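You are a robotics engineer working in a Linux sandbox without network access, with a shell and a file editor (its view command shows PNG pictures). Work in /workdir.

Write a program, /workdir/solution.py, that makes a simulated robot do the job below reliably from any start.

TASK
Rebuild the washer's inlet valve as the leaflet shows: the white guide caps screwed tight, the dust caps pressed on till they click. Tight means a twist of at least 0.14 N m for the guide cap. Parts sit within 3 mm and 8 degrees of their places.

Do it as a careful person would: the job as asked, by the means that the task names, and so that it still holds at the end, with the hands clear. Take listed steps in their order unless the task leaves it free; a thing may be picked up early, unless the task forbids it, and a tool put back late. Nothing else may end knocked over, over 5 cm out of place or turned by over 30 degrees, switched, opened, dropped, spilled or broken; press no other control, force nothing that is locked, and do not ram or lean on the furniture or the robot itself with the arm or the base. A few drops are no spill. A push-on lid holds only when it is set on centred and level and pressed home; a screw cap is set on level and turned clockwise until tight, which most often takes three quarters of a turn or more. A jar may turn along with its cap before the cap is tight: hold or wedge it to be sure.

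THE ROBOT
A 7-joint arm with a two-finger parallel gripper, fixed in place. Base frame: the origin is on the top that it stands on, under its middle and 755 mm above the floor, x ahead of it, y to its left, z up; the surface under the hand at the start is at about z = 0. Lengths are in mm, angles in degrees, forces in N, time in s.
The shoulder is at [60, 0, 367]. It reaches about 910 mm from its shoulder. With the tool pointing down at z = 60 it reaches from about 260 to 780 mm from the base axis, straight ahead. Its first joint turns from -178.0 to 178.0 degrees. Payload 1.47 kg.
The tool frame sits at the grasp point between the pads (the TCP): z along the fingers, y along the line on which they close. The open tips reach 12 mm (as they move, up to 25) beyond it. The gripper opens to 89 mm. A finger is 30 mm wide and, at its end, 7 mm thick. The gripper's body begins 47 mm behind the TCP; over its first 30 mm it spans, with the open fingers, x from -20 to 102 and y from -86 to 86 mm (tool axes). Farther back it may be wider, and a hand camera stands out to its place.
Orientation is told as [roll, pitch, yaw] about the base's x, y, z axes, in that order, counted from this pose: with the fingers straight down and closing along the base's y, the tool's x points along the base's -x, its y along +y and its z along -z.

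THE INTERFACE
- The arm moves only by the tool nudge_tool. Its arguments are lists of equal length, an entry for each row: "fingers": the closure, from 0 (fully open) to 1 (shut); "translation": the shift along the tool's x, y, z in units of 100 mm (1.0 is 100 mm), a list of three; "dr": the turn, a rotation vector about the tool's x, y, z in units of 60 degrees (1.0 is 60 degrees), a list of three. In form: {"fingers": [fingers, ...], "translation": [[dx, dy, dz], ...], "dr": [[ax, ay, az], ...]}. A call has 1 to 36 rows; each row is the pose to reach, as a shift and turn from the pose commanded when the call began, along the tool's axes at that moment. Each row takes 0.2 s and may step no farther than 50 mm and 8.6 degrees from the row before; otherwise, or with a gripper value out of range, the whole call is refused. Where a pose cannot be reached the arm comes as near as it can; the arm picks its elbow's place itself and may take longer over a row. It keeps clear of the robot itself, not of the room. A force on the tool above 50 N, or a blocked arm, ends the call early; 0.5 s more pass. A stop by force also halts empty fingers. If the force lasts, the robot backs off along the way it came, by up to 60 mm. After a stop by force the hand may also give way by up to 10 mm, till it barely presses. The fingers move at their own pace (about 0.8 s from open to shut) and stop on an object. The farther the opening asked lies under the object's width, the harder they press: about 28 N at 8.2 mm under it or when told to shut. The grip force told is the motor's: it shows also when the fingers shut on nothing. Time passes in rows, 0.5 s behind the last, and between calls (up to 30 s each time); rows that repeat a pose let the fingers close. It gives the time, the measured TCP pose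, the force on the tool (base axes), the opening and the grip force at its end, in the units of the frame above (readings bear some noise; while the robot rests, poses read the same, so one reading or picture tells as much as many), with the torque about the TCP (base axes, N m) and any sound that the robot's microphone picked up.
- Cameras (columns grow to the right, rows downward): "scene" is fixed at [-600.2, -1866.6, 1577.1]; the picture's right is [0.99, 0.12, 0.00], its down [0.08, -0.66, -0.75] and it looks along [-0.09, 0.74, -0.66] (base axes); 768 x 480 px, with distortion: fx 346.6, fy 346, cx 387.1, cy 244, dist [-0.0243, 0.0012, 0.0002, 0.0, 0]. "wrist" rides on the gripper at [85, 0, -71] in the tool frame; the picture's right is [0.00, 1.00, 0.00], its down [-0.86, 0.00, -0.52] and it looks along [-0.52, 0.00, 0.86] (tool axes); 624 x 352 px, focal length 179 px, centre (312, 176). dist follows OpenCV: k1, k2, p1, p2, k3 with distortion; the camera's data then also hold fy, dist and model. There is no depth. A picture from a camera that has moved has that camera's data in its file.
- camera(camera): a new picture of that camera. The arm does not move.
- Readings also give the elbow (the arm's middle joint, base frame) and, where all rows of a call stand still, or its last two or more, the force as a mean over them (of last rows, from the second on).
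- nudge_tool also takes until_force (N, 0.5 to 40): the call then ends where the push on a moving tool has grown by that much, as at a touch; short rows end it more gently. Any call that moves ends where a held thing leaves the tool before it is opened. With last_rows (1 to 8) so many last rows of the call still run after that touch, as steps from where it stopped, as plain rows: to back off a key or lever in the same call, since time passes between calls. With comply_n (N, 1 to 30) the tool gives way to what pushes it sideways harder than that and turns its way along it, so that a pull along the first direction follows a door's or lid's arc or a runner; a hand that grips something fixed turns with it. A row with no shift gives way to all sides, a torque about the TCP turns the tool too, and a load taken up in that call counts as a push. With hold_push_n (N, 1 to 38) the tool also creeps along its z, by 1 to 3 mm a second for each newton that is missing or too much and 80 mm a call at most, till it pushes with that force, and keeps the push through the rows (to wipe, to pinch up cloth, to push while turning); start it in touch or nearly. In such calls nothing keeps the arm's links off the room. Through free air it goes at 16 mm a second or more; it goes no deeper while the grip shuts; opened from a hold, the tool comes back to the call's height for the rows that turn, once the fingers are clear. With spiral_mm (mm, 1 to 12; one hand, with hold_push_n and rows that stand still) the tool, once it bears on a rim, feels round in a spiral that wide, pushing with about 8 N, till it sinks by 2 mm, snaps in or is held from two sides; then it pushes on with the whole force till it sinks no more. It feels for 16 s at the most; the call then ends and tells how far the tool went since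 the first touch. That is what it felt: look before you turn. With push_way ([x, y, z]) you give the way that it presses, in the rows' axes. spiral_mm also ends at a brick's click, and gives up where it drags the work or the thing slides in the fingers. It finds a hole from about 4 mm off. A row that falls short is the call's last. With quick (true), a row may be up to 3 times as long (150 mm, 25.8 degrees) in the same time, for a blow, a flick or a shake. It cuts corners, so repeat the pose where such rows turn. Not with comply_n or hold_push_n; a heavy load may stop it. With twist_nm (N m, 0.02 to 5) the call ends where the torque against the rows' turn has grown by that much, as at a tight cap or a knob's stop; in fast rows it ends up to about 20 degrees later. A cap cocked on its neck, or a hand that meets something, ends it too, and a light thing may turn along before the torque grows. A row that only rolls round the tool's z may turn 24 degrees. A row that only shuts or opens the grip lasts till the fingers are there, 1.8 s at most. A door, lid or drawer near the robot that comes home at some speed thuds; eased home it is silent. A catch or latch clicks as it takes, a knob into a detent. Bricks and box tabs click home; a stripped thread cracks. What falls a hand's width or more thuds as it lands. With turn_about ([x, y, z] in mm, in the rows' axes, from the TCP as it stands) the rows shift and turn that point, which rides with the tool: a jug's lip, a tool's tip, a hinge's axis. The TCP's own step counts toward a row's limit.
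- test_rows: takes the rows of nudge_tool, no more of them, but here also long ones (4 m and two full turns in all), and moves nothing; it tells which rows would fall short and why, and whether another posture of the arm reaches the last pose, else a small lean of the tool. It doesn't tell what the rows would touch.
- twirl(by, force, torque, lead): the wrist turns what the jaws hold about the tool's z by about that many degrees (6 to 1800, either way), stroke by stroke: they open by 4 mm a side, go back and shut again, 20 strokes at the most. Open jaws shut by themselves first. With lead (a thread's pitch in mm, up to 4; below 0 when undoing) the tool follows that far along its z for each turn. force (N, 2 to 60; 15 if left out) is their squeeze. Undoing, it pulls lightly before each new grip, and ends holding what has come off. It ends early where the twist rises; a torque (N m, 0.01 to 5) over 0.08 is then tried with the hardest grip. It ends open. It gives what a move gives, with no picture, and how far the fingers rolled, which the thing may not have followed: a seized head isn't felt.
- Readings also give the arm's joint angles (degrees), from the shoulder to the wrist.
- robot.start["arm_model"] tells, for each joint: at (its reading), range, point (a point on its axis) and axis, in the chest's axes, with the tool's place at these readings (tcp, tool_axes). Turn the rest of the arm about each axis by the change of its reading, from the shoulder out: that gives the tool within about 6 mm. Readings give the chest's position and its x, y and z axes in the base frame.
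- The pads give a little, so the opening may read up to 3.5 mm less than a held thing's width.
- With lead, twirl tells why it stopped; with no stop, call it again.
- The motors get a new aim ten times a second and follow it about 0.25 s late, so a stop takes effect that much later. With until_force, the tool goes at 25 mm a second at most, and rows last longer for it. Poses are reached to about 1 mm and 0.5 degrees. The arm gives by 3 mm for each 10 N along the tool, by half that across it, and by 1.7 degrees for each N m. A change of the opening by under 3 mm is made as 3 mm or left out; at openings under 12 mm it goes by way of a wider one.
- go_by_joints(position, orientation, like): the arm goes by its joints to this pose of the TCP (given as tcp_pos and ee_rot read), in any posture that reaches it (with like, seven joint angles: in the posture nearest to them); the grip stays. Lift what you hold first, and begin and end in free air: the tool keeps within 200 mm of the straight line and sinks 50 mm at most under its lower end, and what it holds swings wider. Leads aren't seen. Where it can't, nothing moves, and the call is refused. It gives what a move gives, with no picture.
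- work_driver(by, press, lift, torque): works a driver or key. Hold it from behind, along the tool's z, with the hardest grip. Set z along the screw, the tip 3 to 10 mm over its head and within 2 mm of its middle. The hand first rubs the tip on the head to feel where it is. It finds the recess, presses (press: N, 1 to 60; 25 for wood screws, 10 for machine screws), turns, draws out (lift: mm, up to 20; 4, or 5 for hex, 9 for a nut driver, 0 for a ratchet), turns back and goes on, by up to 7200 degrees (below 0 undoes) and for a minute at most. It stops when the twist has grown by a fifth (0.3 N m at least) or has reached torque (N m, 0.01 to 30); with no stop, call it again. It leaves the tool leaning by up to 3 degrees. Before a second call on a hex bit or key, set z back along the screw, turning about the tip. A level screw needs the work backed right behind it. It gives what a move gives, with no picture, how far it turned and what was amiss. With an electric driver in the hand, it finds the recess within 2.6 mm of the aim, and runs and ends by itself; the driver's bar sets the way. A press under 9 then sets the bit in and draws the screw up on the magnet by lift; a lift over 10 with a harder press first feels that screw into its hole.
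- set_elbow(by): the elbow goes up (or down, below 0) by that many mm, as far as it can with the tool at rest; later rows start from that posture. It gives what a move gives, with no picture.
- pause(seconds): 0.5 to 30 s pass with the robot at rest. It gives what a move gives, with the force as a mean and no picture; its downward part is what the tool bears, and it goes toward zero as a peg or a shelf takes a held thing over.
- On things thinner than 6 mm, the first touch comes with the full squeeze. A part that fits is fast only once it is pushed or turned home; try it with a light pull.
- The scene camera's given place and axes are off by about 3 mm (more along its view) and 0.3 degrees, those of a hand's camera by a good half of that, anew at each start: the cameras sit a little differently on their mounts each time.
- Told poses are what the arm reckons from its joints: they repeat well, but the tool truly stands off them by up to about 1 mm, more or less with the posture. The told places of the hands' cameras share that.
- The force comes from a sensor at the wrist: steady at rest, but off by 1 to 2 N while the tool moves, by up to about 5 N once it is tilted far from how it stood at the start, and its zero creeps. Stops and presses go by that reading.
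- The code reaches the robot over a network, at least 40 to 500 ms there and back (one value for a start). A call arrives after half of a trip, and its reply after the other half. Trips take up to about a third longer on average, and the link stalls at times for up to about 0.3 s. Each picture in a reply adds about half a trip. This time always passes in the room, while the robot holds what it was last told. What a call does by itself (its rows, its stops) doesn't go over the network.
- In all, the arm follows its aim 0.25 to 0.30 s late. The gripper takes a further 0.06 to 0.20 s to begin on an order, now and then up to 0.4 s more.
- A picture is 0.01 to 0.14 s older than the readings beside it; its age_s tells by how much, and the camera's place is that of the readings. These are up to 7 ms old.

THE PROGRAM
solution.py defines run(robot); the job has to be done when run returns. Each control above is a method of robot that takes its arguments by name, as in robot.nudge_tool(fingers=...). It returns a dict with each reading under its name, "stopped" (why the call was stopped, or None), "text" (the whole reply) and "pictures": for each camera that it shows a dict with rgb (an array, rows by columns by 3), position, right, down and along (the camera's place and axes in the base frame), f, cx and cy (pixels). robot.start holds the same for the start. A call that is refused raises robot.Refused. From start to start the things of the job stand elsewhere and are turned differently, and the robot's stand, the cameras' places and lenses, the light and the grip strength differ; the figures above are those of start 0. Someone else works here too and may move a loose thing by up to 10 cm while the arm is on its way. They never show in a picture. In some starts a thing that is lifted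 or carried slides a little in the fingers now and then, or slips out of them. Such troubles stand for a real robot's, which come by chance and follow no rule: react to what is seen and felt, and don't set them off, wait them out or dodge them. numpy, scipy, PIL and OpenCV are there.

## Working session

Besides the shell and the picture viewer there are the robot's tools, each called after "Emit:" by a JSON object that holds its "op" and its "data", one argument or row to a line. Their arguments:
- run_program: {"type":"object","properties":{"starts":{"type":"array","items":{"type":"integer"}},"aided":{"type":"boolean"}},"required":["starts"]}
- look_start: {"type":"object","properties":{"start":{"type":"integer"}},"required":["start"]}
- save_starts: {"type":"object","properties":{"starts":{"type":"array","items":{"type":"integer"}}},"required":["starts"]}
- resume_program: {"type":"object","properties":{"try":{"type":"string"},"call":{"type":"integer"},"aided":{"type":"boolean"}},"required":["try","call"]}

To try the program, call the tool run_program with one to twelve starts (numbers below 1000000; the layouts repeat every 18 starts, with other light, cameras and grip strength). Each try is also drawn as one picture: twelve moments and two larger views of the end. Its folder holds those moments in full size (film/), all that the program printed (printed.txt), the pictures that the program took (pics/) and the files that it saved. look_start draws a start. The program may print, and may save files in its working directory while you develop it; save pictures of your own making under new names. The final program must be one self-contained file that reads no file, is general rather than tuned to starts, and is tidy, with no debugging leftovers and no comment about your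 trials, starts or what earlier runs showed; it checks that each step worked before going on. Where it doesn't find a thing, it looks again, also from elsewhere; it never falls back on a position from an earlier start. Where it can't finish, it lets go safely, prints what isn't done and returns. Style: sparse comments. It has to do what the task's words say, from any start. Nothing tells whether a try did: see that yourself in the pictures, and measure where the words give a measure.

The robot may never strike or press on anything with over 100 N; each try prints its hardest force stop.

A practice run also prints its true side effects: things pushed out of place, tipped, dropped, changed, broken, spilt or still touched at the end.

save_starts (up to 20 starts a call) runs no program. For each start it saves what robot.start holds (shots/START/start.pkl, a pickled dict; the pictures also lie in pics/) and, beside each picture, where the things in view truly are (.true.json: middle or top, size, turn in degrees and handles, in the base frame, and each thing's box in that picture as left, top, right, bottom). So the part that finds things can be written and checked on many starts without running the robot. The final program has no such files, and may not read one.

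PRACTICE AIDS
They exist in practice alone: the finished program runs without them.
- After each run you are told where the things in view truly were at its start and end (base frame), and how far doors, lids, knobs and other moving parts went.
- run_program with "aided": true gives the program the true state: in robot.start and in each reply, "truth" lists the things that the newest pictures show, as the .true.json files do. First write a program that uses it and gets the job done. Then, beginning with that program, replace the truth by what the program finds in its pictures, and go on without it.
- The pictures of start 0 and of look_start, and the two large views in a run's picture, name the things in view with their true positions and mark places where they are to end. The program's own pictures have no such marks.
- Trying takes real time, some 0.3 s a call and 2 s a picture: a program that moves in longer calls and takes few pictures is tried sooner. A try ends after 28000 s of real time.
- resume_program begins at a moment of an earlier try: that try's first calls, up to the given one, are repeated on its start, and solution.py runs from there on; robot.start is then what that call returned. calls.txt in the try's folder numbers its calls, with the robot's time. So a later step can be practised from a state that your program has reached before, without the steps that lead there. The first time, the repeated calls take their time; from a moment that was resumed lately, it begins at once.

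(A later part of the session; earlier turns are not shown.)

```bash
cd /workdir && cat src/c_vision.py
```

```text
# ---------------------------------------------------------------- vision

TINTS = {'steel': (0.03, -0.02), 'ivory': (0.10, -0.20), 'green': (-0.40, -0.42), 'wood': (0.52, -0.38),
         'red': (1.00, -0.10), 'yellow': (0.16, -1.00), 'blue': (-0.65, 0.48)}


def sample(image, uv):
    uv = uv.astype(np.float32)
    return cv2.remap(image, uv[..., 0], uv[..., 1], cv2.INTER_LINEAR, borderMode=cv2.BORDER_REPLICATE)


class View:
    """A wrist picture, prepared for matching shapes against its edges and colours."""

    def __init__(self, picture, tool, gap, mount):
        self.told = Pose(np.array(picture['position'], float), Rotation.from_matrix(
            np.array([picture['right'], picture['down'], picture['along']], float).T).as_matrix())
        self.f, self.centre = picture['f'], np.array([picture['cx'], picture['cy']]) - 0.5
        self.remount(mount)
        self.in_the_way = [(finger_blocks(gap - 0.6) + [Block((-87, -110, -150), (30, 110, -45))], tool)]

        rgb = picture['rgb'].astype(np.float32)
        self.size = np.array(rgb.shape[1::-1])
        rgb = cv2.GaussianBlur(rgb, (0, 0), 0.6)
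        grey = rgb.mean(2)
        level = cv2.GaussianBlur(grey, (0, 0), 5)[..., None] + 25
        gy, gx = (g / level for g in np.gradient(rgb, axis=(0, 1)))
        self.tensor = np.dstack([(gx * gx).mean(2), (gx * gy).mean(2), (gy * gy).mean(2)])
        self.rgb, self.level = rgb, level[..., 0]
        tint = np.log((rgb[..., ::2] + 8) / (rgb[..., 1:2] + 8))
        far = np.array([((tint - np.float32(t)) ** 2).sum(2) for t in TINTS.values()])
        near = np.exp((far.min(0) - far) / 0.06)
        self.colour = dict(zip(TINTS, near / near.sum(0)))
        plain = self.colour['steel'] + self.colour['ivory']
        bright = (grey + 8) / (cv2.GaussianBlur(grey, (0, 0), 9) + 8)
        self.colour.update(steel=plain, ivory=plain * np.clip(4 * bright - 3, 0, 1),
                           white=plain * np.clip(3 * bright - 1.7, 0, 1), black=np.clip(3.8 - 4 * bright, 0, 1))

    def remount(self, mount):
        self.camera = Pose(self.told.world(mount[:3]),
                           self.told.axes @ Rotation.from_rotvec(mount[3:], degrees=True).as_matrix())

    def project(self, points):
        q = self.camera.local(points)
        return self.centre + self.f * q[..., :2] / np.maximum(q[..., 2:], 1)

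    def grain(self, point):
        """The size of a pixel at this point."""
        return max(self.camera.local(point)[2], 60) / self.f

    def sees(self, points):
        uv = self.project(points)
        seen = ((uv > 3) & (uv < self.size - 4)).all(1)
        for shape, pose in self.in_the_way:
            seen &= ~hidden(shape, pose, self.camera.at, points)
        return seen

    def floor(self, colour, xs, ys, z):
        """How much of this colour is seen on a level grid."""
        grid = np.stack(np.meshgrid(xs, ys, [z], indexing='ij'), -1)[:, :, 0]
        return sample(self.colour[colour], self.project(grid)) * self.sees(grid.reshape(-1, 3)).reshape(len(xs), -1)

    def outline(self, shape, pose, pitch):
        """The edge points that face the camera, their normals in the picture, and which of them are in view."""
        eye = self.camera.at
        points, along = map(np.concatenate, zip(*(e for piece in shape for e in piece.edges(pose.local(eye), pitch))))
        points, along = pose.world(points), along @ pose.axes.T
        front = ~hidden(shape, pose, eye, points)
        points, along = points[front], along[front]
        normals = (self.project(points + 0.1 * along) - self.project(points))[:, ::-1] * [-1, 1]
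        return points, normals / (np.linalg.norm(normals, axis=1, keepdims=True) + 1e-9), self.sees(points)

    def skin(self, shape, pose):
        """Surface points in view, by their colour."""
        eye, found = self.camera.at, {}
        for points, out, colour in (face for piece in shape for face in piece.faces()):
            points = pose.world(points)
            facing = (out @ pose.axes.T) @ (eye - pose.at) > 0.3 * norm(eye - pose.at)
            found.setdefault(colour, []).append(points[facing])
        for colour, points in found.items():
            points = np.concatenate(points)
            points = points[~hidden(shape, pose, eye, points) & self.sees(points)]
            if len(points) > 2:
                yield colour, points

    def match(self, shape, pose, shifts=np.zeros((1, 3))):
        """How well the shape fits the picture at each shift from the pose, from 0 to 1."""
        size = sum(piece.r for piece in shape if isinstance(piece, Round))
        points, n, seen = self.outline(shape, pose, max(1.5 * self.grain(pose.at), min(size / 10, 3)))
        if seen.sum() < np.clip(0.4 * len(seen), 8, 60):
            return np.zeros(len(shifts))
        points, n = points[seen], n[seen]
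        tensor = sample(self.tensor, self.project(points + shifts[:, None]))
        across = np.maximum((tensor * np.c_[n[:, 0] ** 2, 2 * n[:, 0] * n[:, 1], n[:, 1] ** 2]).sum(2), 0)
        total = tensor[..., 0] + tensor[..., 2]
        edge = ((2 * across - total) / (total + 1e-5) * np.sqrt(total) / (np.sqrt(total) + 0.04)).mean(1)
        tints = [sample(self.colour[colour], self.project(spots + shifts[:, None])).mean(1)
                 for colour, spots in self.skin(shape, pose)]
        return np.maximum(edge, 0) * np.prod(np.add(tints, 0.15) / 1.15, axis=0) ** (1 / max(len(tints), 1))

    def scan(self, shape, pose, reach, step):
        """The match on a level grid round the pose: the grid's x, its y, and the matches."""
        xs, ys = (np.arange(-r, r + step / 2, step) for r in np.broadcast_to(reach, 2))
        scores = np.zeros((len(xs), len(ys)))
        for i in np.array_split(np.arange(len(xs)), math.ceil(len(xs) * step / 42)):
            for j in np.array_split(np.arange(len(ys)), math.ceil(len(ys) * step / 42)):
                grid = np.stack(np.meshgrid(xs[i], ys[j], 0.0, indexing='ij'), -1).reshape(-1, 3)
                middle = grid.mean(0)
                scores[np.ix_(i, j)] = self.match(shape, pose.shifted(middle), grid - middle).reshape(len(i), -1)
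        return pose.at[0] + xs, pose.at[1] + ys, scores

    def edges_near(self, shape, pose, reach):
        """For points of the outline: the point, its normal, the edge found within reach pixels, and a weight."""
        points, n, seen = self.outline(shape, pose, 1.2 * self.grain(pose.at))
        points, n = points[seen], n[seen]
        if not len(points):
            return points, n, n, np.zeros(0)
        uv = self.project(points)
        t = np.arange(-reach - 0.75, reach + 0.8, 0.25)
        line = cv2.remap(self.rgb, *np.float32(uv[:, None] + n[:, None] * t[:, None]).transpose(2, 0, 1), cv2.INTER_CUBIC)
        slope, t = np.linalg.norm(line[:, 4:] - line[:, :-4], axis=2), t[2:-2]
        a, b, c = slope[:, :-2], slope[:, 1:-1], slope[:, 2:]
        peaks = b * (b >= a) * (b > c)
        k = (peaks * np.exp(-0.5 * (t[1:-1] / reach) ** 2)).argmax(1)
        a, b, c, peak = (m[np.arange(len(k)), k] for m in (a, b, c, peaks))
        offset = t[k + 1] + 0.125 * np.clip((a - c) / np.minimum(a - 2 * b + c, -1e-6), -2, 2)
        strength = peak / sample(self.level, uv[None])[0]
        return points, n, uv + n * offset[:, None], np.clip(strength / 0.15 - 0.25, 0, 1)


def fit(views, shape, place, x, slack, reaches=(1.5, 1.25, 1.0)):
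    """Adjusts x, within about slack, until the shape at place(x) lies on the edges in the views."""
    start = x = np.array(x, float)
    for reach in reaches:
        pose = place(x)
        seen = [view.edges_near(shape, pose, reach) for view in views]
        own = [pose.local(points) for points, *_ in seen]

        def misses(x):
            now = place(x)
            return np.concatenate([((view.project(now.world(points)) - uv) * n).sum(1) * weight
                                   for view, points, (_, n, uv, weight) in zip(views, own, seen)]
                                  + [0.3 * (x - start) / slack])

        x = least_squares(misses, x, loss='cauchy', f_scale=0.35).x
    return x


def settle(view, shape, pose, turns=False):
    """The pose, shifted on the level (and turned) to lie on the edges nearby."""
    def place(x):
        return pose.shifted([x[0], x[1], 0], x[2] * turns)

    return place(fit([view], shape, place, [0, 0, 0], [3, 3, 6]))


def locate(view, shape, pose, reach, step=0.6):
    """The best pose of the shape within reach of this one on the level, and its match."""
    xs, ys, scores = view.scan(shape, pose, reach, step)
    i, j = np.unravel_index(scores.argmax(), scores.shape)
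    return settle(view, shape, Pose(np.array([xs[i], ys[j], pose.at[2]]), pose.axes)), scores[i, j]


def peaks(xs, ys, scores, apart, least):
    size = 2 * int(apart / (xs[1] - xs[0])) + 1
    i, j = np.nonzero((scores == maximum_filter(scores, size)) & (scores > least))
    return sorted(zip(scores[i, j], xs[i], ys[j]), reverse=True)
```

```bash
cd /workdir && cat src/d_arm.py && cat dev/hook.py && cat dev/lib.py
```

```text
# ---------------------------------------------------------------- arm

OPEN = 88.8
SHOULDER = np.array([60.0, 0.0, 0.0])


class Setback(Exception):
    """Something went wrong that another attempt may put right."""


class Stuck(Exception):
    """The job can't be finished."""


def radius(at):
    return norm((at - SHOULDER)[:2])


def bearing(at):
    return math.degrees(math.atan2(at[1], at[0] - SHOULDER[0]))


def wrist_angle(tool):
    """About where the last joint stands in this pose."""
    return wrap(180 + bearing(tool.at) - angles(tool.axes)[2])


def outward(at, z):
    """A point at height z over at, but far enough from the shoulder to be reached."""
    return (SHOULDER + (at - SHOULDER) * max(1, 230 / radius(at))) * [1, 1, 0] + z * UP


def lean_for(*places):
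    """Close to its base the arm only reaches with the fingers leaning toward it."""
    return float(np.clip(0.14 * (250 - min(map(radius, places))), 0, 16))


class Arm:
    """Moves by nudges, and keeps count of the commanded pose that they start from."""

    def __init__(self, robot):
        self.robot, self.reply = robot, robot.start
        self.aim, self.opening = self.tool, min(self.gap, OPEN)

    @property
    def tool(self):
        axes = Rotation.from_euler('xyz', self.reply['ee_rot'], degrees=True).as_matrix() @ DOWN
        return Pose(np.array(self.reply['tcp_pos'], float), axes)

    @property
    def gap(self):
        return self.reply['finger_gap']

    @property
    def force(self):
        return np.array(self.reply['force'], float)

    @property
    def joints(self):
        return self.reply['joint angles']

    @property
    def holding(self):
        return self.reply['finger_force'] > 1 and self.gap > 1.2

    def move(self, at=None, axes=None, gap=None, step=40, sweep=8, rest=1, **guards):
        """Goes straight to the pose, by rows of at most step mm and sweep degrees. False if it was stopped."""
        at, axes = self.aim.at if at is None else at, self.aim.axes if axes is None else axes
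        self.opening = self.opening if gap is None else min(gap, OPEN)
        while True:
            start = self.aim
            shift = start.local(at)
            spin = Rotation.from_matrix(start.axes.T @ axes).as_rotvec(degrees=True)
            count = max(1, math.ceil(max(norm(shift) / step, norm(spin) / sweep) - 1e-6))
            shares = np.minimum(np.arange(1, count + rest + 1) / count, 1)[:36]
            self.reply = self.robot.nudge_tool(fingers=[1 - self.opening / OPEN] * len(shares),
                                               translation=np.outer(shares, shift / 100).tolist(),
                                               dr=np.outer(shares, spin / 60).tolist(), **guards)
            stopped, share = self.reply['stopped'], shares[-1]
            if stopped:
                share = start.local(self.tool.at) @ shift / (shift @ shift + 1e-9)
            self.aim = Pose(start.world(share * shift),
                            start.axes @ Rotation.from_rotvec(share * spin, degrees=True).as_matrix())
            if stopped and "row's line" not in self.reply['text']:
                self.aim = self.tool
            if stopped and ('limit' in stopped or 'block' in stopped):
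                raise Setback('the hand met something')
            if stopped or share == 1:
                return not stopped

    def lift(self, by, step=15, **guards):
        return self.move(self.aim.at + by * UP, step=step, rest=0, **guards)

    def roll(self, by, sink=0.0, sweep=24, **guards):
        """Rolls round the tool's z (clockwise from above), sinking by that many mm a turn."""
        parts = max(1, math.ceil(abs(by) / 170))
        return all(self.move(self.aim.at - sink * by / parts / 360 * UP, self.aim.axes @ turn('z', by / parts),
                             sweep=sweep, rest=0, **guards) for _ in range(parts))

    def travel(self, goal, level, gap=None):
        """Up to the level, across, and down to the goal."""
        loaded, over = self.holding, outward(goal.at, max(level, goal.at[2]))
        legs = [outward(self.aim.at, level)] if self.aim.at[2] < level - 1 else []
        middle = ((legs or [self.aim.at])[0] + over) / 2
        legs += [outward(middle, middle[2])] if radius(middle) < 215 else []
        for at in legs:
            self.move(at, step=25, rest=0)
            self.mind(loaded)
        if abs(wrist_angle(self.aim) + wrap(wrist_angle(goal) - wrist_angle(self.aim))) > 180:
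            self.roll(-self.joints[6])
        self.move(over, goal.axes, gap, step=30, rest=0)
        self.mind(loaded)
        self.go(goal)
        self.mind(loaded)

    def mind(self, loaded=True):
        if loaded and not self.holding:
            raise Setback('it slipped out of the fingers')

    def go(self, goal, gap=None):
        """Goes to the pose through free air, and makes up for what the count has drifted."""
        if self.move(goal.at, goal.axes, gap, step=20) and norm(self.tool.at - goal.at) > 1.3:
            self.aim = self.tool
            self.move(goal.at, goal.axes)

    def reaches(self, goal):
        """Whether the arm can stand in this pose."""
        if abs(wrist_angle(goal)) > 165:
            return False
        spin = Rotation.from_matrix(self.aim.axes.T @ goal.axes).as_rotvec(degrees=True)
        text = self.robot.test_rows(fingers=[0], translation=[(self.aim.local(goal.at) / 100).tolist()],
                                    dr=[(spin / 60).tolist()])['text']
        note('reaches', goal.at, angles(goal.axes), text[:300])  # DBG
        return 'short' not in text or 'no row' in text

    def unfold(self, goal):
        """Goes to the pose by the joints, with the elbow on top; this also sets the count right."""
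        if abs(self.joints[2]) > 50 and self.aim.at[2] < 240:
            high = Pose(outward(self.aim.at, 250) + [20, 0, 0], self.aim.axes)
            self.move(high.at)
            self.by_joints(high)
            self.go(goal)
        else:
            self.by_joints(goal)

    def by_joints(self, goal):
        try:
            self.reply = self.robot.go_by_joints(position=goal.at.tolist(), orientation=angles(goal.axes).tolist(),
                                                 like=[bearing(goal.at), 0, 0, 150, 0, 35, wrist_angle(goal)])
            self.aim = self.tool if self.reply['stopped'] else goal
        except self.robot.Refused:
            note('refused', goal.at)  # DBG
            self.go(goal)




import pickle, traceback
_run = run
LOG = []


def _fmt(a):
    if isinstance(a, (float, np.floating)): return '%.2f' % a
    if isinstance(a, (np.ndarray, list, tuple)): return '[' + ' '.join(_fmt(b) for b in a) + ']'
    return str(a)


def note(*a):
    LOG.append('#%d ' % Spy.calls + ' '.join(map(_fmt, a)))


class Spy:
    calls = 0
    def __init__(s, robot):
        s.r = robot; s.start = robot.start; s.Refused = robot.Refused; s.shots = []; s.last = robot.start; s.prev = {}
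    def __getattr__(s, name):
        def call(**kw):
            Spy.calls += 1
            r = getattr(s.r, name)(**kw)
            if name == 'test_rows': return r
            for t in r['text'].split('\n'):
                if t.startswith(('stopped', 'heard')) and 'changed by as much' not in t and 'torque grew' not in t or 'short' in t: note('>>', t[:200], s.last['tcp_pos'], r.get('tcp_pos'))
            if name == 'camera':
                s.shots.append((Spy.calls, dict({k: v for k, v in s.last.items() if k != 'truth'}, pictures=r['pictures'], truth=r.get('truth'))))
                p = np.array(s.last['tcp_pos'])
                if r.get('truth'):
                    T = [t for t in r['truth'] if any(k in t['name'] for k in ('coil', 'cap', 'screen', 'plunger', 'diaph'))]
                    t = min(T, key=lambda t: norm(np.array(t['centre']) - p + [0, 0, 20]), default=None)
                    b = [(t['centre'][:2], t['yaw']) for t in r['truth'] if 'body' in t['name']]
                    odd = [(t['name'], t['centre'], t['yaw'], t['tilt']) for t in T if t['tilt'] > 2 or t['foot_top_z'][0] < 4]
                    note('   pic t%.0f' % s.last['clock'], p, 'gap', s.last['finger_gap'], 'J', [round(j) for j in s.last['joint angles']], t and (t['name'], t['centre'], t['yaw'], t['tilt'], t['foot_top_z'][0]), b, 'ODD' * bool(odd), odd or '')
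            else:
                s.last = r
            return r
        return call


def run(robot):
    spy = Spy(robot)
    try:
        _run(spy)
    except Exception:
        note(traceback.format_exc()); print(traceback.format_exc()[-700:])
    finally:
        pickle.dump(spy.shots, open('shots.pkl', 'wb'))
        open('log.txt', 'w').write('\n'.join(LOG) + '\n')
        print('t', spy.last['clock'], 'calls', Spy.calls, [l[:70] for l in LOG if any(k in l for k in ('SETB', 'STUCK', 'SLID', 'SITS', 'NO CL'))][:6])
import pickle,sys,glob,time
for f in ('a_head','b_shapes','c_vision'): exec(compile(open(f'/workdir/src/{f}.py').read(),f,'exec'))
np.set_printoptions(precision=2,suppress=True,linewidth=200)
def rot(rpy): return Rotation.from_euler('xyz', rpy, degrees=True).as_matrix() @ DOWN
def load(run): return pickle.load(open(f'/workdir/runs/{run}/shots.pkl','rb'))
def mk(r,mount=np.zeros(6)):
    v=View(r['pictures']['wrist'],Pose(np.array(r['tcp_pos']),rot(r['ee_rot'])),r['finger_gap'],mount); v.raw=r['pictures']['wrist']['rgb']; return v
def draw(v,items,s=5,pad=8,pitch=1.5):
    U=[]
    for shape,pose in items:
        p,n,seen=v.outline(shape,pose,pitch); U.append(v.project(p[seen]))
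    A=np.concatenate(U)
    if not len(A): return np.zeros((10,10,3),np.uint8)
    lo=np.maximum(A.min(0)-pad,0).astype(int); hi=np.minimum(A.max(0)+pad+1,[624,352]).astype(int)
    if s>20: s=s/max(hi-lo)
    im=cv2.resize(v.raw[lo[1]:hi[1],lo[0]:hi[0]],None,fx=s,fy=s,interpolation=cv2.INTER_CUBIC)
    for u,c in zip(U,[(255,0,255),(0,255,255),(255,255,0)]*20):
        for p in u:
            q=(p-lo+.5)*s-.5; cv2.circle(im,(int(round(q[0])),int(round(q[1]))),1,c,-1)
    return im[::-1,::-1]
def tile(ims,out='/workdir/v/a.png',W=1500):
    rows=[];cur=[];w=0
    for i in ims:
        if cur and w+i.shape[1]>W: rows.append(cur);cur=[];w=0
        cur.append(i);w+=i.shape[1]+3
    rows.append(cur)
    H=sum(max(i.shape[0] for i in r)+3 for r in rows); W=max(sum(i.shape[1]+3 for i in r) for r in rows)
    O=np.zeros((H,W,3),np.uint8);y=0
    for r in rows:
        x=0
        for i in r: O[y:y+i.shape[0],x:x+i.shape[1]]=i; x+=i.shape[1]+3
        y+=max(i.shape[0] for i in r)+3
    cv2.imwrite(out,O[...,::-1])
def shape_of(n):
    if 'coil' in n: return coil(n.split()[0])
    if 'dust' in n: return dust_cap(n.split()[0])
    return {'valve diaphragm':DIAPHRAGM,'steel plunger':PLUNGER,'guide cap':GUIDE_CAP,'inlet screen':SCREEN}.get(n)
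def tpose(t):
    p=upright(*t['centre'][:2],t['foot_top_z'][0],t['yaw'])
    if 'coil' in t['name']: p.at=p.world([0,-1.6,0]).round()
    return p
RUNS=['007_start2','008_start3','008_start4','008_start7','008_start11']
BARE=[SEAT.moved(*s,0) for s in SEATS]+[INLET.moved(*s,0) for s in INLETS]+[PLATE]
def crop(v,P,half,n=240):
    d=np.array(P,float)-v.camera.at; L=np.linalg.norm(d); d/=L
    r=np.cross(d,[0,0,1]); r/=np.linalg.norm(r); dn=np.cross(d,r)
    a,b=np.meshgrid(np.linspace(-half,half,n),np.linspace(-half,half,n))
    uv=v.project(np.array(P)+a[...,None]*r+b[...,None]*dn).astype(np.float32)
    return cv2.remap(v.raw,uv[...,0],uv[...,1],cv2.INTER_LANCZOS4)
import re
def logof(run): return open(f'/workdir/runs/{run}/log.txt').read().split('\n')
def mount_of(run):
    l=[l for l in logof(run) if 'calibration' in l][0]
    return np.array(l.split('[')[1].split(']')[0].split(),float)[3:]
def nears(run,word):
    S=dict(load(run))
    for l in logof(run):
        if ' near ' in l and word in l: yield int(l.split()[0][1:]),S,l
def nearest(r,word,xy=None):
    xy=r['tcp_pos'][:2] if xy is None else xy
    return min([t for t in r['truth'] if word in t['name']],key=lambda t:norm(np.array(t['centre'][:2])-xy))
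R10=['009_start2','009_start5']+[f'010_start{s}' for s in (2,6,8,9,10,12,13,15,16,17,18)]
```

```bash
cd /workdir && cat src/e_job.py
```

```text
# ---------------------------------------------------------------- the parts

@dataclass(frozen=True, eq=False)
class Kind:
    name: str
    shape: list
    usual: float        # how well a plain view of it matches
    width: float        # between the fingers
    grip: float         # height of the finger tips above its foot
    mouth: float        # height of its foot where it may first touch the valve,
    rest: float         # where it comes to rest,
    home: float         # and where it ends
    period: int = 0     # the turn after which it looks the same, unless it is round
    across: int = 270   # the hand's yaw, counted from the part's
    squeeze: float = 9

    @property
    def height(self):
        return max(piece.top for piece in self.shape)

    @property
    def core(self):
        return [piece for piece in self.shape if isinstance(piece, Round)]


diaphragm = Kind('diaphragm', DIAPHRAGM, 0.65, 14, 9.5, 45.3, 40, 40, squeeze=4.5)
plunger = Kind('plunger', PLUNGER, 0.33, 9, 16, 56, 47, 47)
guide_cap = Kind('guide cap', GUIDE_CAP, 0.6, 38, 13, 77, 40.3, 34)
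coils = [Kind(f'{c} coil', coil(c), 0.5, 31, 10, 94, 62, 62, 360) for c in ('red', 'yellow', 'blue')]
screen = Kind('screen', SCREEN, 0.45, 3, 14, 56, 46, 46, 180, 180)
dust_caps = [Kind(f'{c} dust cap', dust_cap(c), 0.65, 32, 19, 68, 35, 34) for c in ('red', 'blue')]

STEPS = ([(kind, seat) for kind in (diaphragm, plunger, guide_cap) for seat in SEATS[::-1]] + list(zip(coils, SEATS))
         + [(screen, inlet) for inlet in INLETS] + list(zip(dust_caps, INLETS)))
TRAY_FLOOR = 5
LEVEL = 150


@dataclass(eq=False)
class Part:
    kind: Kind
    shape: list
    pose: Pose
    score: float = 1.0


def coil_yaw(view, kind, pose):
    """The coil's yaw, by where the colour of its terminal block stands out."""
    t = np.radians(np.arange(360))
    rings = pose.at + np.stack([np.c_[r * np.cos(t), r * np.sin(t), 21 + 0 * t] for r in (18, 19, 20)])
    eye = view.camera.at
    backed = hidden(kind.core, pose, eye, 2 * rings.reshape(-1, 3) - eye).reshape(3, -1)
    seen = np.where(backed, 0, sample(view.colour[kind.shape[0].colour], view.project(rings))).mean(0)
    best = uniform_filter1d(seen, 55, mode='wrap').argmax()
    near = np.roll(seen, 40 - best)[:81] + 1e-6
    return wrap(best + np.average(np.arange(-40, 41), weights=near) - 90)


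# ---------------------------------------------------------------- the job

class Job:
    def __init__(self, robot):
        self.robot, self.arm = robot, Arm(robot)
        self.mount = np.zeros(6)
        self.todo = list(STEPS)
        self.posts = {**{seat: [SEAT] for seat in SEATS}, **{inlet: [INLET] for inlet in INLETS}}
        self.valve = None
        self.trays, self.stock, self.misses = [], [], []
        self.held = None

    # ------------------------------------------------------------ finding the valve

    @property
    def valve_shape(self):
        return [PLATE] + [piece.moved(*post, 0) for post, pieces in self.posts.items() for piece in pieces]

    def look(self):
        view = View(self.robot.camera(camera='wrist')['pictures']['wrist'], self.arm.tool, self.arm.gap, self.mount)
        if self.held:
            view.in_the_way.append((self.held.shape, self.arm.tool.carries(self.held.pose)))
        return view

    def look_from(self, x, y, z=LEVEL):
        goal = Pose(outward(np.array([x, y, z], float), z), hand(180))
        self.arm.travel(goal, min(z, LEVEL), None if self.held else OPEN)
        if z > LEVEL or norm(goal.at - self.valve.at) > 270:
            self.arm.unfold(goal)
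        return self.look()

    def look_down_on(self, part):
        """A view with the camera straight above the part."""
        z = max(110, part.pose.at[2] + 70)
        options = [Pose(part.pose.at * [1, 1, 0] + z * UP - 85 * hand(yaw)[:, 0], hand(yaw)) for yaw in (180, 270, 90)]
        self.arm.travel(max(options, key=lambda tool: min(radius(tool.at), 240)), z, OPEN)
        return self.look()

    def spot_valve(self, view, x, y):
        """The best pose of the valve round (x, y), found by the pattern of its five posts."""
        groups = {}
        for post, pieces in self.posts.items():
            groups.setdefault(tuple(piece for piece in pieces if isinstance(piece, Round)), []).append(post)
        maps = {}
        for rounds, posts in groups.items():
            xs, ys, scores = view.scan(rounds, upright(x, y, 0), (180, 300), 2)
            maps.update(dict.fromkeys(posts, np.float32(maximum_filter(scores, 3))))
        guesses = []
        for yaw in range(-180, 180, 2):
            total = sum(cv2.warpAffine(scores, np.c_[np.eye(2), -(turn('z', yaw)[:2, :2] @ post)[::-1] / 2],
                                       scores.shape[::-1]) for post, scores in maps.items())
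            i, j = np.unravel_index(total.argmax(), total.shape)
            guesses.append((total[i, j], xs[i], ys[j], yaw))
        poses = [settle(view, self.valve_shape, upright(x, y, 0, yaw), True) for _, x, y, yaw in sorted(guesses)[-8:]]
        return max(poses, key=lambda pose: view.match(self.valve_shape, pose)[0])

    def track_valve(self, view):
        """Corrects the valve's pose by this view; false if it isn't there."""
        shape = self.valve_shape
        pose, _ = max((locate(view, shape, self.valve.shifted(0, yaw), 8, 1) for yaw in (0, -3, 3)), key=lambda f: f[1])
        pose = settle(view, shape, settle(view, shape, pose, True), True)
        found = view.match(shape, pose)[0] > 0.25
        note('valve', pose.at[:2], pose.yaw, view.match(shape, pose)[0])  # DBG
        if found:
            self.valve = pose
        return found

    def find_valve(self):
        for x, y in ((300, -250), (300, -50), (300, -450), (380, -250)):
            overview = self.look_from(x, y, 250)
            self.valve = self.spot_valve(overview, x, y)
            note('spotted', self.valve.at, self.valve.yaw)  # DBG
            if self.track_valve(self.look_from(self.valve.at[0] + 20, self.valve.at[1])):
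                return overview
        raise Stuck('the valve is not in sight')

    def find_trays(self, view):
        xs, ys = np.arange(60, 560, 4.0), np.arange(-850, 350, 4.0)
        green = cv2.blur(view.floor('green', xs, ys, TRAY_FLOOR), (55, 55), borderType=cv2.BORDER_CONSTANT)
        for _, x, y in peaks(xs, ys, green, 150, 0.3):
            if all(math.dist((x, y), tray) > 150 for tray in self.trays):
                self.trays.append((x, y))

    def begin(self):
        """Finds the valve and the trays, and from several views of the valve how the camera sits on the hand."""
        arm = self.arm
        arm.move(np.r_[np.minimum(arm.aim.at[:2], (380, -200)), 330])
        arm.by_joints(Pose(np.array([300.0, -250, 250]), hand(180)))
        views = [self.find_valve()]
        self.find_trays(views[0])
        arm.go(Pose(outward(self.valve.at, 120), hand(180)))
        views.append(self.look())
        for by in (-80, 160, 80):
            arm.roll(by)
            views.append(self.look())
        arm.roll(-160)
        surveys = [self.look_from(x + 20, y) for x, y in self.trays]
        views += surveys

        def place(x):
            for view in views:
                view.remount(x[3:])
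            return upright(x[0], x[1], 0, x[2])

        x = fit(views, self.valve_shape, place, np.r_[self.valve.at[:2], self.valve.yaw, self.mount],
                [5, 5, 5, 3, 3, 3, 0.5, 0.5, 0.5], (6, 5, 4, 3, 2.5, 2, 1.5, 1.25, 1, 1))
        self.valve, self.mount = place(x), x[3:]
        note('calibration', x, [view.match(self.valve_shape, self.valve)[0] for view in views])  # DBG
        for view, tray in zip(surveys, self.trays):
            self.take_stock(view, *tray)

    # ------------------------------------------------------------ finding the parts

    def take_stock(self, view, x, y):
        """Lists anew the parts that stand round (x, y)."""
        view.in_the_way.append((self.valve_shape, self.valve))
        found = []
        for kind in dict.fromkeys(kind for kind, _ in self.todo):
            shape = kind.core if kind in coils else kind.shape + [HOLDER] * (kind is plunger)
            for yaw in range(-90, 90, 30) if kind is screen else [-90]:
                scan = view.scan(shape, upright(x, y, TRAY_FLOOR, yaw), 120, 1.5)
                found += [Part(kind, shape, upright(*at, TRAY_FLOOR, yaw), score / kind.usual)
                          for score, *at in peaks(*scan, 8, 0.5 * kind.usual)]
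        self.stock = [part for part in self.stock if abs(part.pose.at[:2] - (x, y)).max() > 120]
        for part in sorted(found, key=lambda part: -part.score - 0.3 * (part.kind.width > 10)):
            middle = part.pose.world([[0, 0, part.kind.height / 2]])
            if view.sees(middle)[0] and all(norm(part.pose.at - other.pose.at) > 17 for other in self.stock):
                self.stock.append(part)
                view.in_the_way.append((part.shape, part.pose))
        note('stock', *[f'{p.kind.name} {p.pose.at[0]:.0f} {p.pose.at[1]:.0f} {p.score:.2f};' for p in self.stock if abs(p.pose.at[:2] - (x, y)).max() <= 120])  # DBG

    def misses_near(self, part):
        return sum(kind is part.kind and norm(at - part.pose.at) < 8 for kind, at in self.misses)

    def find(self, kind):
        def seen_round(spot):
            return [part for part in self.stock if part.kind is kind and abs(part.pose.at[:2] - spot).max() <= 120
                    and self.misses_near(part) < 3]

        for x, y in sorted(self.trays, key=lambda tray: -sum(part.score for part in seen_round(tray))):
            self.take_stock(self.look_from(x + 20, y), x, y)
            if seen_round((x, y)):
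                return max(seen_round((x, y)), key=lambda part: part.score - 0.3 * self.misses_near(part))
        raise Stuck(f'no {kind.name} is in sight')

    # ------------------------------------------------------------ picking up

    def obstacles(self, but=None):
        return np.concatenate([rims(self.valve_shape, self.valve)]
                              + [rims(part.shape, part.pose) for part in self.stock if part is not but])

    @staticmethod
    def grasp(part, yaw, lean, above=0.0):
        axes = hand(yaw, lean)
        return Pose(part.pose.at + (part.kind.grip + above) * UP - axes[:, 2] * tip(part.kind.width), axes)

    def plan_grasp(self, part, goal):
        """The hand's yaw, lean and opening that keep it farthest from the things beside the part."""
        kind, points = part.kind, self.obstacles(part)
        plain = part.pose.yaw + kind.across if kind.period else 180
        turns = (0, -9, 9, -18, 18) if kind in coils else (0, 180) if kind is screen else range(-90, 91, 15)
        leans = {lean_for(part.pose.at, *[goal] * (kind is not guide_cap)), lean_for(part.pose.at), 0}
        options = []
        for off in turns:
            for lean in leans:
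                for spare in (14, 8):
                    room = clearance(self.grasp(part, plain + off, lean), kind.width + spare, points)
                    merit = min(room, 5) + 0.15 * spare - 0.004 * abs(off) - 0.1 * (max(leans) - lean)
                    options.append((merit, plain + off, lean, kind.width + spare))
        options.sort(reverse=True)
        for _, yaw, lean, gap in options[2 * self.misses_near(part) % len(options):] + options:
            if all(self.arm.reaches(self.grasp(part, yaw, lean, above)) for above in (0, 30)):
                note('grasp', _, yaw, lean, gap)  # DBG
                return yaw, lean, gap
        raise Setback('it is out of reach')

    def sight(self, view, part, reach):
        """Corrects the part's place by this view."""
        pose, score = locate(view, part.shape, part.pose, reach)
        note('near', part.kind.name, score, pose.at, pose.yaw)  # DBG
        if score < 0.5 * part.kind.usual:
            raise Setback('it is not where it was seen')
        part.pose = pose

    def pick(self, part, goal):
        arm, kind = self.arm, part.kind
        try:
            if kind in coils:
                view = self.look_down_on(part)
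                self.sight(view, part, 10)
                part.pose = upright(*part.pose.at, coil_yaw(view, kind, part.pose))
                note('coil yaw', part.pose.yaw, settle(view, kind.shape, part.pose, True).yaw)  # DBG
            yaw, lean, gap = self.plan_grasp(part, goal)
            arm.travel(self.grasp(part, yaw, lean, max(35, kind.height + 10 - kind.grip)), 135, gap)
            view = self.look()
            self.sight(view, part, 10)
            if kind is screen:
                part.pose = max((part.pose.shifted(0, by) for by in range(-21, 22, 3)),
                                key=lambda pose: view.match(part.shape, pose)[0])
                part.pose = settle(view, part.shape, part.pose, True)
                yaw += wrap(part.pose.yaw - yaw, 180)
            arm.go(self.grasp(part, yaw, lean, max(12, kind.height + 8 - kind.grip)))
            tool = self.grasp(part, yaw, lean)
            if not any(arm.move(tool.at, step=5, until_force=6) for _ in range(2)) and arm.tool.at[2] > tool.at[2] + 2:
                raise Setback('the fingers met something beside it')
            view = self.look()
            pose, score = locate(view, part.shape, part.pose, 5)
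            note('between', score, pose.at - part.pose.at)  # DBG
            if score < 0.3 * kind.usual or norm(pose.at - part.pose.at) > 2.5:
                raise Setback('it is not between the fingers')
            arm.move(gap=max(0, kind.width - kind.squeeze), rest=2)
            if not arm.holding or abs(arm.gap - kind.width) > 5.5:
                raise Setback('the fingers did not get hold of it')
        except Setback:
            self.misses.append((kind, part.pose.at))
            raise
        self.stock = [other for other in self.stock if other is not part]
        own = arm.tool.holds(part.pose)
        self.held = Part(kind, kind.shape, Pose(own.at * [1, 0, 1], own.axes))
        arm.lift(22, step=10)
        arm.mind()

    def let_go(self):
        kind, self.held = self.held.kind, None
        self.arm.move(gap=kind.width + 10)
        self.arm.lift(kind.height - kind.grip + 10)

    # ------------------------------------------------------------ setting in

    def tool_for(self, post, height):
        """The tool's pose that holds the part upright over the post, with its foot at this height."""
        kind, own = self.held.kind, self.held.pose
        axes = self.valve.axes @ own.axes.T
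        if not kind.period:
            axes = turn('z', 180 - angles(axes)[2]) @ axes
        elif abs(wrap(angles(axes)[2] - 170)) > 90:
            axes = turn('z', kind.period) @ axes
        return Pose(self.valve.world([*post, height]) - axes @ own.at, axes)

    @property
    def foot(self):
        return self.arm.tool.world(self.held.pose.at)[2]

    def check_hold(self, view):
        """Notes how far the part has slid or swung in the fingers."""
        held, tool = self.held, self.arm.tool
        if held.kind is screen:
            return
        del view.in_the_way[1:]
        pad = np.array([0, 0, tip(self.arm.gap) - 5])
        slides = np.array([(x, 0, z) for x in np.arange(-5, 5.1, 0.5) for z in np.arange(-3, 12, 0.5)])
        best = (view.match(held.shape, tool.carries(held.pose), slides[np.abs(slides).max(1) <= 1.5] @ tool.axes.T).max(), None)
        note('in hand', best[0])  # DBG
        best = (best[0] + 0.12, held.pose)
        for swing in range(-20, 21, 4):
            own = Pose(pad + turn('y', swing) @ (held.pose.at - pad), turn('y', swing) @ held.pose.axes)
            scores = view.match(held.shape, tool.carries(own), slides @ tool.axes.T)
            if scores.max() > best[0]:
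                best = (scores.max(), own.shifted(slides[scores.argmax()]))
                note('SLID', scores.max(), swing, slides[scores.argmax()])  # DBG
        held.pose = best[1]

    def carry(self, post):
        kind = self.held.kind
        clear = max(65, *(piece.top for piece in self.valve_shape)) + 14
        for _ in range(3):
            self.arm.travel(self.tool_for(post, kind.mouth + (12 if kind.mouth > 70 else 22)),
                            self.tool_for(post, clear).at[2])
            view = self.look()
            if self.track_valve(view):
                return self.check_hold(view)
            self.find_valve()
        raise Stuck('the valve is not where it was seen')

    def insert(self, post):
        """Lowers the held part till it rests, and feels round for the way where it catches."""
        arm, kind = self.arm, self.held.kind
        arm.go(self.tool_for(post, kind.mouth + 7))
        free, bottom = arm.force, self.tool_for(post, kind.rest - 3).at
        lowest, centre, tries = math.inf, bottom[:2], 0
        while tries < 25:
            arm.move(np.r_[arm.aim.at[:2], bottom[2]], step=1.2, rest=0, until_force=3.5)
            arm.mind()
            note('down', self.foot, arm.aim.at[:2] - bottom[:2], arm.force - free)  # DBG
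            tries += 1
            if self.foot < kind.rest + (1.3 if tries < 5 else 2.5 if kind.rest < 45 else 6):
                return
            if self.foot < lowest - 1:
                lowest, tries = self.foot, 0
                centre = arm.aim.at[:2] + np.clip(0.15 * (arm.force - free)[:2], -0.6, 0.6)
            aside = 0.45 * math.sqrt(tries) * turn('z', 137.5 * tries)[:2, 0]
            arm.move(np.r_[centre + aside, arm.aim.at[2] + 2 * (tries > 0)])
        raise Setback('it would not go in')

    def screw(self, post):
        """Screws the guide cap down, bearing on it so that the valve stays put, till the twist is well past tight."""
        arm, kind, turned = self.arm, guide_cap, 0
        self.held = None
        for _ in range(8):
            arm.move(gap=kind.width + 9)
            height = max(kind.home, kind.rest - 2 * turned / 360) + kind.grip + tip(kind.width)
            arm.move(self.valve.world([*post, height + 1.5]), hand(angles(arm.aim.axes)[2]), rest=0)
            arm.roll(-125 - arm.joints[6])
            arm.move(gap=kind.width - kind.squeeze)
            arm.lift(-2)
            before = angles(arm.tool.axes)[2]
            free = arm.roll(250, 2, 20 if turned < 700 else 10, twist_nm=0.1)
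            turned += (before - angles(arm.tool.axes)[2] + 10) % 360 - 10
            note('  stroke', turned, arm.reply['wrist_torque'], arm.force, arm.tool.at - arm.aim.at, [round(j) for j in arm.joints])  # DBG
            while not free and arm.joints[6] < 160:
                sink = np.clip(0.2 * (8 - arm.force[2]), -1, 1)
                arm.move(arm.aim.at - sink * UP, arm.aim.axes @ turn('z', 2))
                turned += 2
                note('  step', arm.reply['wrist_torque'], arm.force, arm.tool.at - arm.aim.at)  # DBG
                if arm.reply['wrist_torque'][2] > 0.33:
                    note('screwed', turned)  # DBG
                    arm.move(gap=kind.width + 10)
                    arm.lift(kind.height - kind.grip + 10)
                    arm.roll(-arm.joints[6])
                    return
        raise Stuck('a guide cap would not get tight')

    def press(self, post, kind, most):
        """Presses on the part with shut fingers till it clicks, or with this force at the most. True if it clicked."""
        arm = self.arm
        axes = hand(180, lean_for(self.valve.world([*post, 0])) / 2)
        top = self.valve.world([*post, kind.home + kind.height]) - axes[:, 2] * tip(0)
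        arm.travel(Pose(top + 25 * UP, axes), arm.aim.at[2], 0)
        free = arm.force[2]
        arm.move(top - 2 * UP, step=1.2, rest=0, until_force=3.5)
        while arm.force[2] - free < most and 'snap' not in arm.reply['text'] and arm.aim.at[2] > top[2] - 16:
            arm.move(arm.aim.at - (2 if most > 10 else 0.7) * UP, step=1)
        clicked = 'snap' in arm.reply['text']
        note('pressed', arm.force, arm.tool.at[2] - top[2], clicked)  # DBG
        arm.lift(25)
        return clicked

    def inspect(self, kind, post):
        """The part as it sits on its post."""
        view = self.look_from(self.valve.at[0] + 20, self.valve.at[1], 135)
        if not self.track_valve(view):
            self.find_valve()
            view = self.look()
        view.in_the_way.append((self.valve_shape, self.valve))
        home = Pose(self.valve.world([*post, kind.home]), self.valve.axes)
        shape = kind.shape[1:] if kind is screen else kind.core
        ups = np.arange(-2, kind.mouth - kind.home + 2, 0.25)
        scores = view.match(shape, home, ups[:, None] * UP)
        note('check', scores.max(), ups[scores.argmax()])  # DBG
        if scores.max() < 0.4 * kind.usual:
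            raise Setback('it is not on its post')
        part = Part(kind, kind.core if kind in coils else kind.shape, home.shifted(ups[scores.argmax()] * UP))
        if kind in coils:
            view = self.look_down_on(part)
            part.pose = upright(*part.pose.at, coil_yaw(view, kind, settle(view, part.shape, part.pose)))
            note('coil yaw', part.pose.yaw, settle(view, kind.shape, part.pose, True).yaw, self.valve.yaw)  # DBG
        return part

    def fit_part(self, kind, post):
        note('=====', kind.name, post)  # DBG
        part = None
        for _ in range(8):
            try:
                if not self.held:
                    self.pick(part or self.find(kind), self.valve.world([*post, 0]))
                self.carry(post)
                self.insert(post)
                if kind is guide_cap:
                    self.screw(post)
                else:
                    self.let_go()
                if kind in dust_caps and not self.press(post, kind, 40):
                    note('NO CLICK')  # DBG
                part = self.inspect(kind, post)
                if part.pose.at[2] > kind.home + 2.2 and kind in (diaphragm, plunger, screen):
                    self.press(post, kind, 4)
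                    part = self.inspect(kind, post)
                if part.pose.at[2] < kind.home + 3.2 and abs(wrap(part.pose.yaw - self.valve.yaw)) < 5:
                    self.posts[post] = self.posts[post] + [piece.moved(0, 0, kind.home) for piece in kind.shape if piece.colour]
                    return
                note('SITS BADLY', part.pose.at, part.pose.yaw)  # DBG
            except Setback as setback:
                print(f'Trying the {kind.name} again: {setback}.')
                note('SETBACK', setback)  # DBG
                part = None
                self.back_off()
        raise Stuck(f'the {kind.name} could not be fitted')

    def back_off(self):
        arm = self.arm
        if not (self.held and arm.holding):
            self.held = None
            arm.move(gap=max(arm.opening, arm.gap + 8))
        arm.lift(max(0, min(45, 110 - arm.aim.at[2])) if radius(arm.aim.at) > 190 else max(0, 68 - arm.aim.at[2]))


def run(robot):
    job = Job(robot)
    try:
        job.begin()
        while job.todo:
            try:  # DBG
                job.fit_part(*job.todo[0])
            except Stuck as trouble:  # DBG
                note('STUCK', trouble); job.back_off(); job.look_from(300, -250, 250)  # DBG
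            job.todo.pop(0)
        job.look_from(300, -250, 250)
    except Stuck as trouble:
        print(f'Stopped: {trouble}. Not done:', ', '.join(kind.name for kind, _ in job.todo))
```

```bash
cd /workdir && cat src/a_head.py src/b_shapes.py; ls runs | tail -20
```

```text
"""Rebuilds the washer's inlet valve from the parts on the two trays, guided by the wrist camera."""
import math
from dataclasses import dataclass, replace

import cv2
import numpy as np
from scipy.ndimage import maximum_filter, uniform_filter1d
from scipy.optimize import least_squares
from scipy.spatial.transform import Rotation

UP = np.array([0.0, 0.0, 1.0])
DOWN = np.diag([-1.0, 1.0, -1.0])


def turn(axis, degrees):
    return Rotation.from_euler(axis, degrees, degrees=True).as_matrix()


def hand(yaw, lean=0.0):
    """Tool axes: the camera on the side yaw + 180, the fingers leaning away from it."""
    return turn('z', yaw) @ turn('y', -lean) @ DOWN


def angles(axes):
    return Rotation.from_matrix(axes @ DOWN).as_euler('xyz', degrees=True)


def wrap(angle, period=360.0):
    return (angle + period / 2) % period - period / 2


def norm(v):
    return float(np.linalg.norm(v))


def tip(gap):
    """How far the finger tips reach beyond the TCP."""
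    return math.sqrt(55 ** 2 - (gap / 2 - 8.9) ** 2) - 30.04


# ---------------------------------------------------------------- shapes

@dataclass(frozen=True)
class Round:
    """An upright cylinder, with openings of radius hole (top) and bore (bottom)."""
    r: float
    lo: float
    hi: float
    colour: str
    hole: float = 0.0
    bore: float = 0.0
    face: str = ''
    rim_only: bool = False
    x: float = 0.0
    y: float = 0.0

    def moved(self, x, y, z):
        return replace(self, x=self.x + x, y=self.y + y, lo=self.lo + z, hi=self.hi + z)

    @property
    def top(self):
        return self.hi

    def ring(self, r, z, t):
        return np.c_[self.x + r * np.cos(t), self.y + r * np.sin(t), z + 0 * t]

    def edges(self, eye, pitch):
        circles = [(self.r, self.hi), (self.hole, self.hi)]
        if not self.rim_only:
            circles += [(self.r, self.lo), (self.bore, self.lo)]
        for r, z in circles:
            if r:
                t = np.linspace(0, 2 * np.pi, max(10, int(2 * np.pi * r / pitch)), endpoint=False)
                yield self.ring(r, z, t), np.c_[-np.sin(t), np.cos(t), 0 * t]
        away = math.hypot(eye[0] - self.x, eye[1] - self.y)
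        if away > 1.2 * self.r and not self.rim_only:
            z = np.arange(self.lo + pitch / 2, self.hi, pitch)
            for side in (-1, 1):
                t = math.atan2(eye[1] - self.y, eye[0] - self.x) + side * math.acos(self.r / away)
                yield self.ring(self.r, z, t + 0 * z), np.tile(UP, (len(z), 1))

    def faces(self):
        t = np.linspace(0, 2 * np.pi, 12, endpoint=False)
        up = np.tile(UP, (12, 1))
        yield self.ring((self.hole + self.r) / 2, self.hi, t), up, self.face or self.colour
        if not self.rim_only:
            yield self.ring((self.bore + self.r) / 2, self.lo, t), -up, self.face or self.colour
            t = np.linspace(0, 6 * np.pi, 40, endpoint=False)
            z = self.lo + (self.hi - self.lo) * np.linspace(0.2, 0.8, 40)
            yield self.ring(self.r, z, t), np.c_[np.cos(t), np.sin(t), 0 * t], self.colour

    def hides(self, eye, rays):
        o = eye[:2] - [self.x, self.y]
        a, b = (rays[:, :2] ** 2).sum(1) + 1e-9, rays[:, :2] @ o

        def within(r):
            root = np.sqrt(np.maximum(b * b - a * (o @ o - r * r), 0))
            return (-b - root) / a, (-b + root) / a

        slab = (np.array([[self.lo + 0.3], [self.hi - 0.3]]) - eye[2]) / rays[:, 2]
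        enter, leave = within(self.r - 0.3)
        enter = np.maximum(np.maximum(enter, slab.min(0)), 0)
        leave = np.minimum(np.minimum(leave, slab.max(0)), 1)
        first, last = within(min(self.hole, self.bore) + 0.3)
        return (leave > enter) & ((first > enter) | (last < leave))


@dataclass(frozen=True)
class Block:
    lo: tuple
    hi: tuple
    colour: str = ''
    rim_only: bool = False

    def moved(self, x, y, z):
        return replace(self, lo=tuple(np.add(self.lo, (x, y, z))), hi=tuple(np.add(self.hi, (x, y, z))))

    @property
    def top(self):
        return self.hi[2]

    def edges(self, eye, pitch):
        for k in range(3):
            run = np.arange(self.lo[k] + pitch / 2, self.hi[k], pitch * (3 if self.rim_only else 1))
            for a in (self.lo, self.hi):
                for b in (self.lo, self.hi):
                    points = np.empty((len(run), 3))
                    points[:, k], points[:, k - 1], points[:, k - 2] = run, a[k - 1], b[k - 2]
                    if self.rim_only:
                        points = points[points[:, 2] == self.hi[2]]
                    yield points, np.tile(np.eye(3)[k], (len(points), 1))

    def faces(self):
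        middle, size = np.add(self.lo, self.hi) / 2, np.subtract(self.hi, self.lo)
        spread = np.array([[1, 1, 1], [1, -1, -1], [-1, 1, -1], [-1, -1, 1]]) * size / 4
        for out in np.r_[np.eye(3), -np.eye(3)] if self.colour else ():
            yield middle + out * size / 2 + spread * (out == 0), np.tile(out, (4, 1)), self.colour

    def hides(self, eye, rays):
        a, b = (np.add(self.lo, 0.3) - eye) / rays, (np.subtract(self.hi, 0.3) - eye) / rays
        return np.minimum(np.maximum(a, b).min(1), 1) > np.maximum(np.minimum(a, b).max(1), 0)


@dataclass
class Pose:
    at: np.ndarray
    axes: np.ndarray

    @property
    def yaw(self):
        return math.degrees(math.atan2(self.axes[1, 0], self.axes[0, 0]))

    def world(self, points):
        return np.asarray(points, float) @ self.axes.T + self.at

    def local(self, points):
        return (np.asarray(points, float) - self.at) @ self.axes

    def carries(self, own):
        return Pose(self.world(own.at), self.axes @ own.axes)

    def holds(self, pose):
        return Pose(self.local(pose.at), self.axes.T @ pose.axes)

    def shifted(self, by, yaw=0.0):
        return Pose(self.at + by, turn('z', yaw) @ self.axes)


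def upright(x, y, z, yaw=0.0):
    return Pose(np.array([x, y, z], float), turn('z', yaw))


def hidden(shape, pose, eye, points):
    rays = (points - eye) @ pose.axes + 1e-7
    return np.any([piece.hides(pose.local(eye), rays) for piece in shape], axis=0)


def rims(shape, pose):
    """Points along all edges of the shape."""
    return pose.world(np.concatenate([points for piece in shape for points, _ in piece.edges((999, 0, 0), 3)]))


def finger_blocks(gap):
    """Pad, rib, knuckle and linkage of both fingers, in the tool's frame."""
    return [Block((-width, min(y), -60), (width, max(y), tip(gap) - front))
            for width, thick, front in ((15, 7, 0), (8, 13.5, 11), (18, 16, 38), (18, 45, 52))
            for y in ((gap / 2, gap / 2 + thick), (-gap / 2, -gap / 2 - thick))]


def clearance(tool, gap, points):
    """The least distance between the hand and the points."""
    points = tool.local(points)
    return min(np.linalg.norm(np.maximum(np.maximum(block.lo - points, points - block.hi), 0), axis=1).min()
               for block in finger_blocks(gap) + PALM)


def coil(colour):
    return [Round(15.6, 0, 27.9, colour, 8.5, 8.5, 'steel'), Round(8.5, 0, 27.8, colour, 7, 7, rim_only=True),
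            Block((-8.8, 12, 11), (8.8, 20.3, 21), colour),
            Block((-6.4, 20.3, 13.4), (-5.8, 26.1, 19.4)), Block((5.8, 20.3, 13.4), (6.4, 26.1, 19.4))]


def dust_cap(colour):
    return [Round(15.8, 0, 37.4, colour, bore=13.4)]


PALM = [Block((-40, -86, -160), (40, 86, -47)), Block((40, -50, -130), (104, 50, -60)),
        Block((-50, -50, -330), (50, 50, -160))]
DIAPHRAGM = [Round(10, 1.2, 2.9, 'black'), Round(7, 2.9, 15.7, 'white', 4.4)]
PLUNGER = [Round(4.2, 0, 29, 'steel')]
HOLDER = Round(8.7, 0, 11.4, 'green', 4.9, 4.9)
GUIDE_CAP = [Round(19.2, 0.5, 28, 'white', bore=15.5), Round(6.6, 28, 60, 'white')]
SCREEN = [Round(8.9, 1, 8.7, 'steel'), Block((-5.9, -1.4, 8.7), (5.9, 1.4, 21.3), 'black')]

SEATS = [(-64, -20), (0, -20), (64, -20)]
INLETS = [(-36, 45), (36, 45)]
SEAT = Round(15, 20, 45.3, 'ivory', 10.4, 10.4, rim_only=True)
INLET = Round(13, 20, 56, 'ivory', 9.4, 9.4, rim_only=True)
PLATE = Block((-99.3, -67.5, 0), (99.3, 67.5, 8.5), rim_only=True)


006_start0
007_start2
008_start11
008_start3
008_start4
008_start7
009_start2
009_start5
010_start10
010_start12
010_start13
010_start14
010_start15
010_start16
010_start17
010_start18
010_start2
010_start6
010_start8
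010_start9
```

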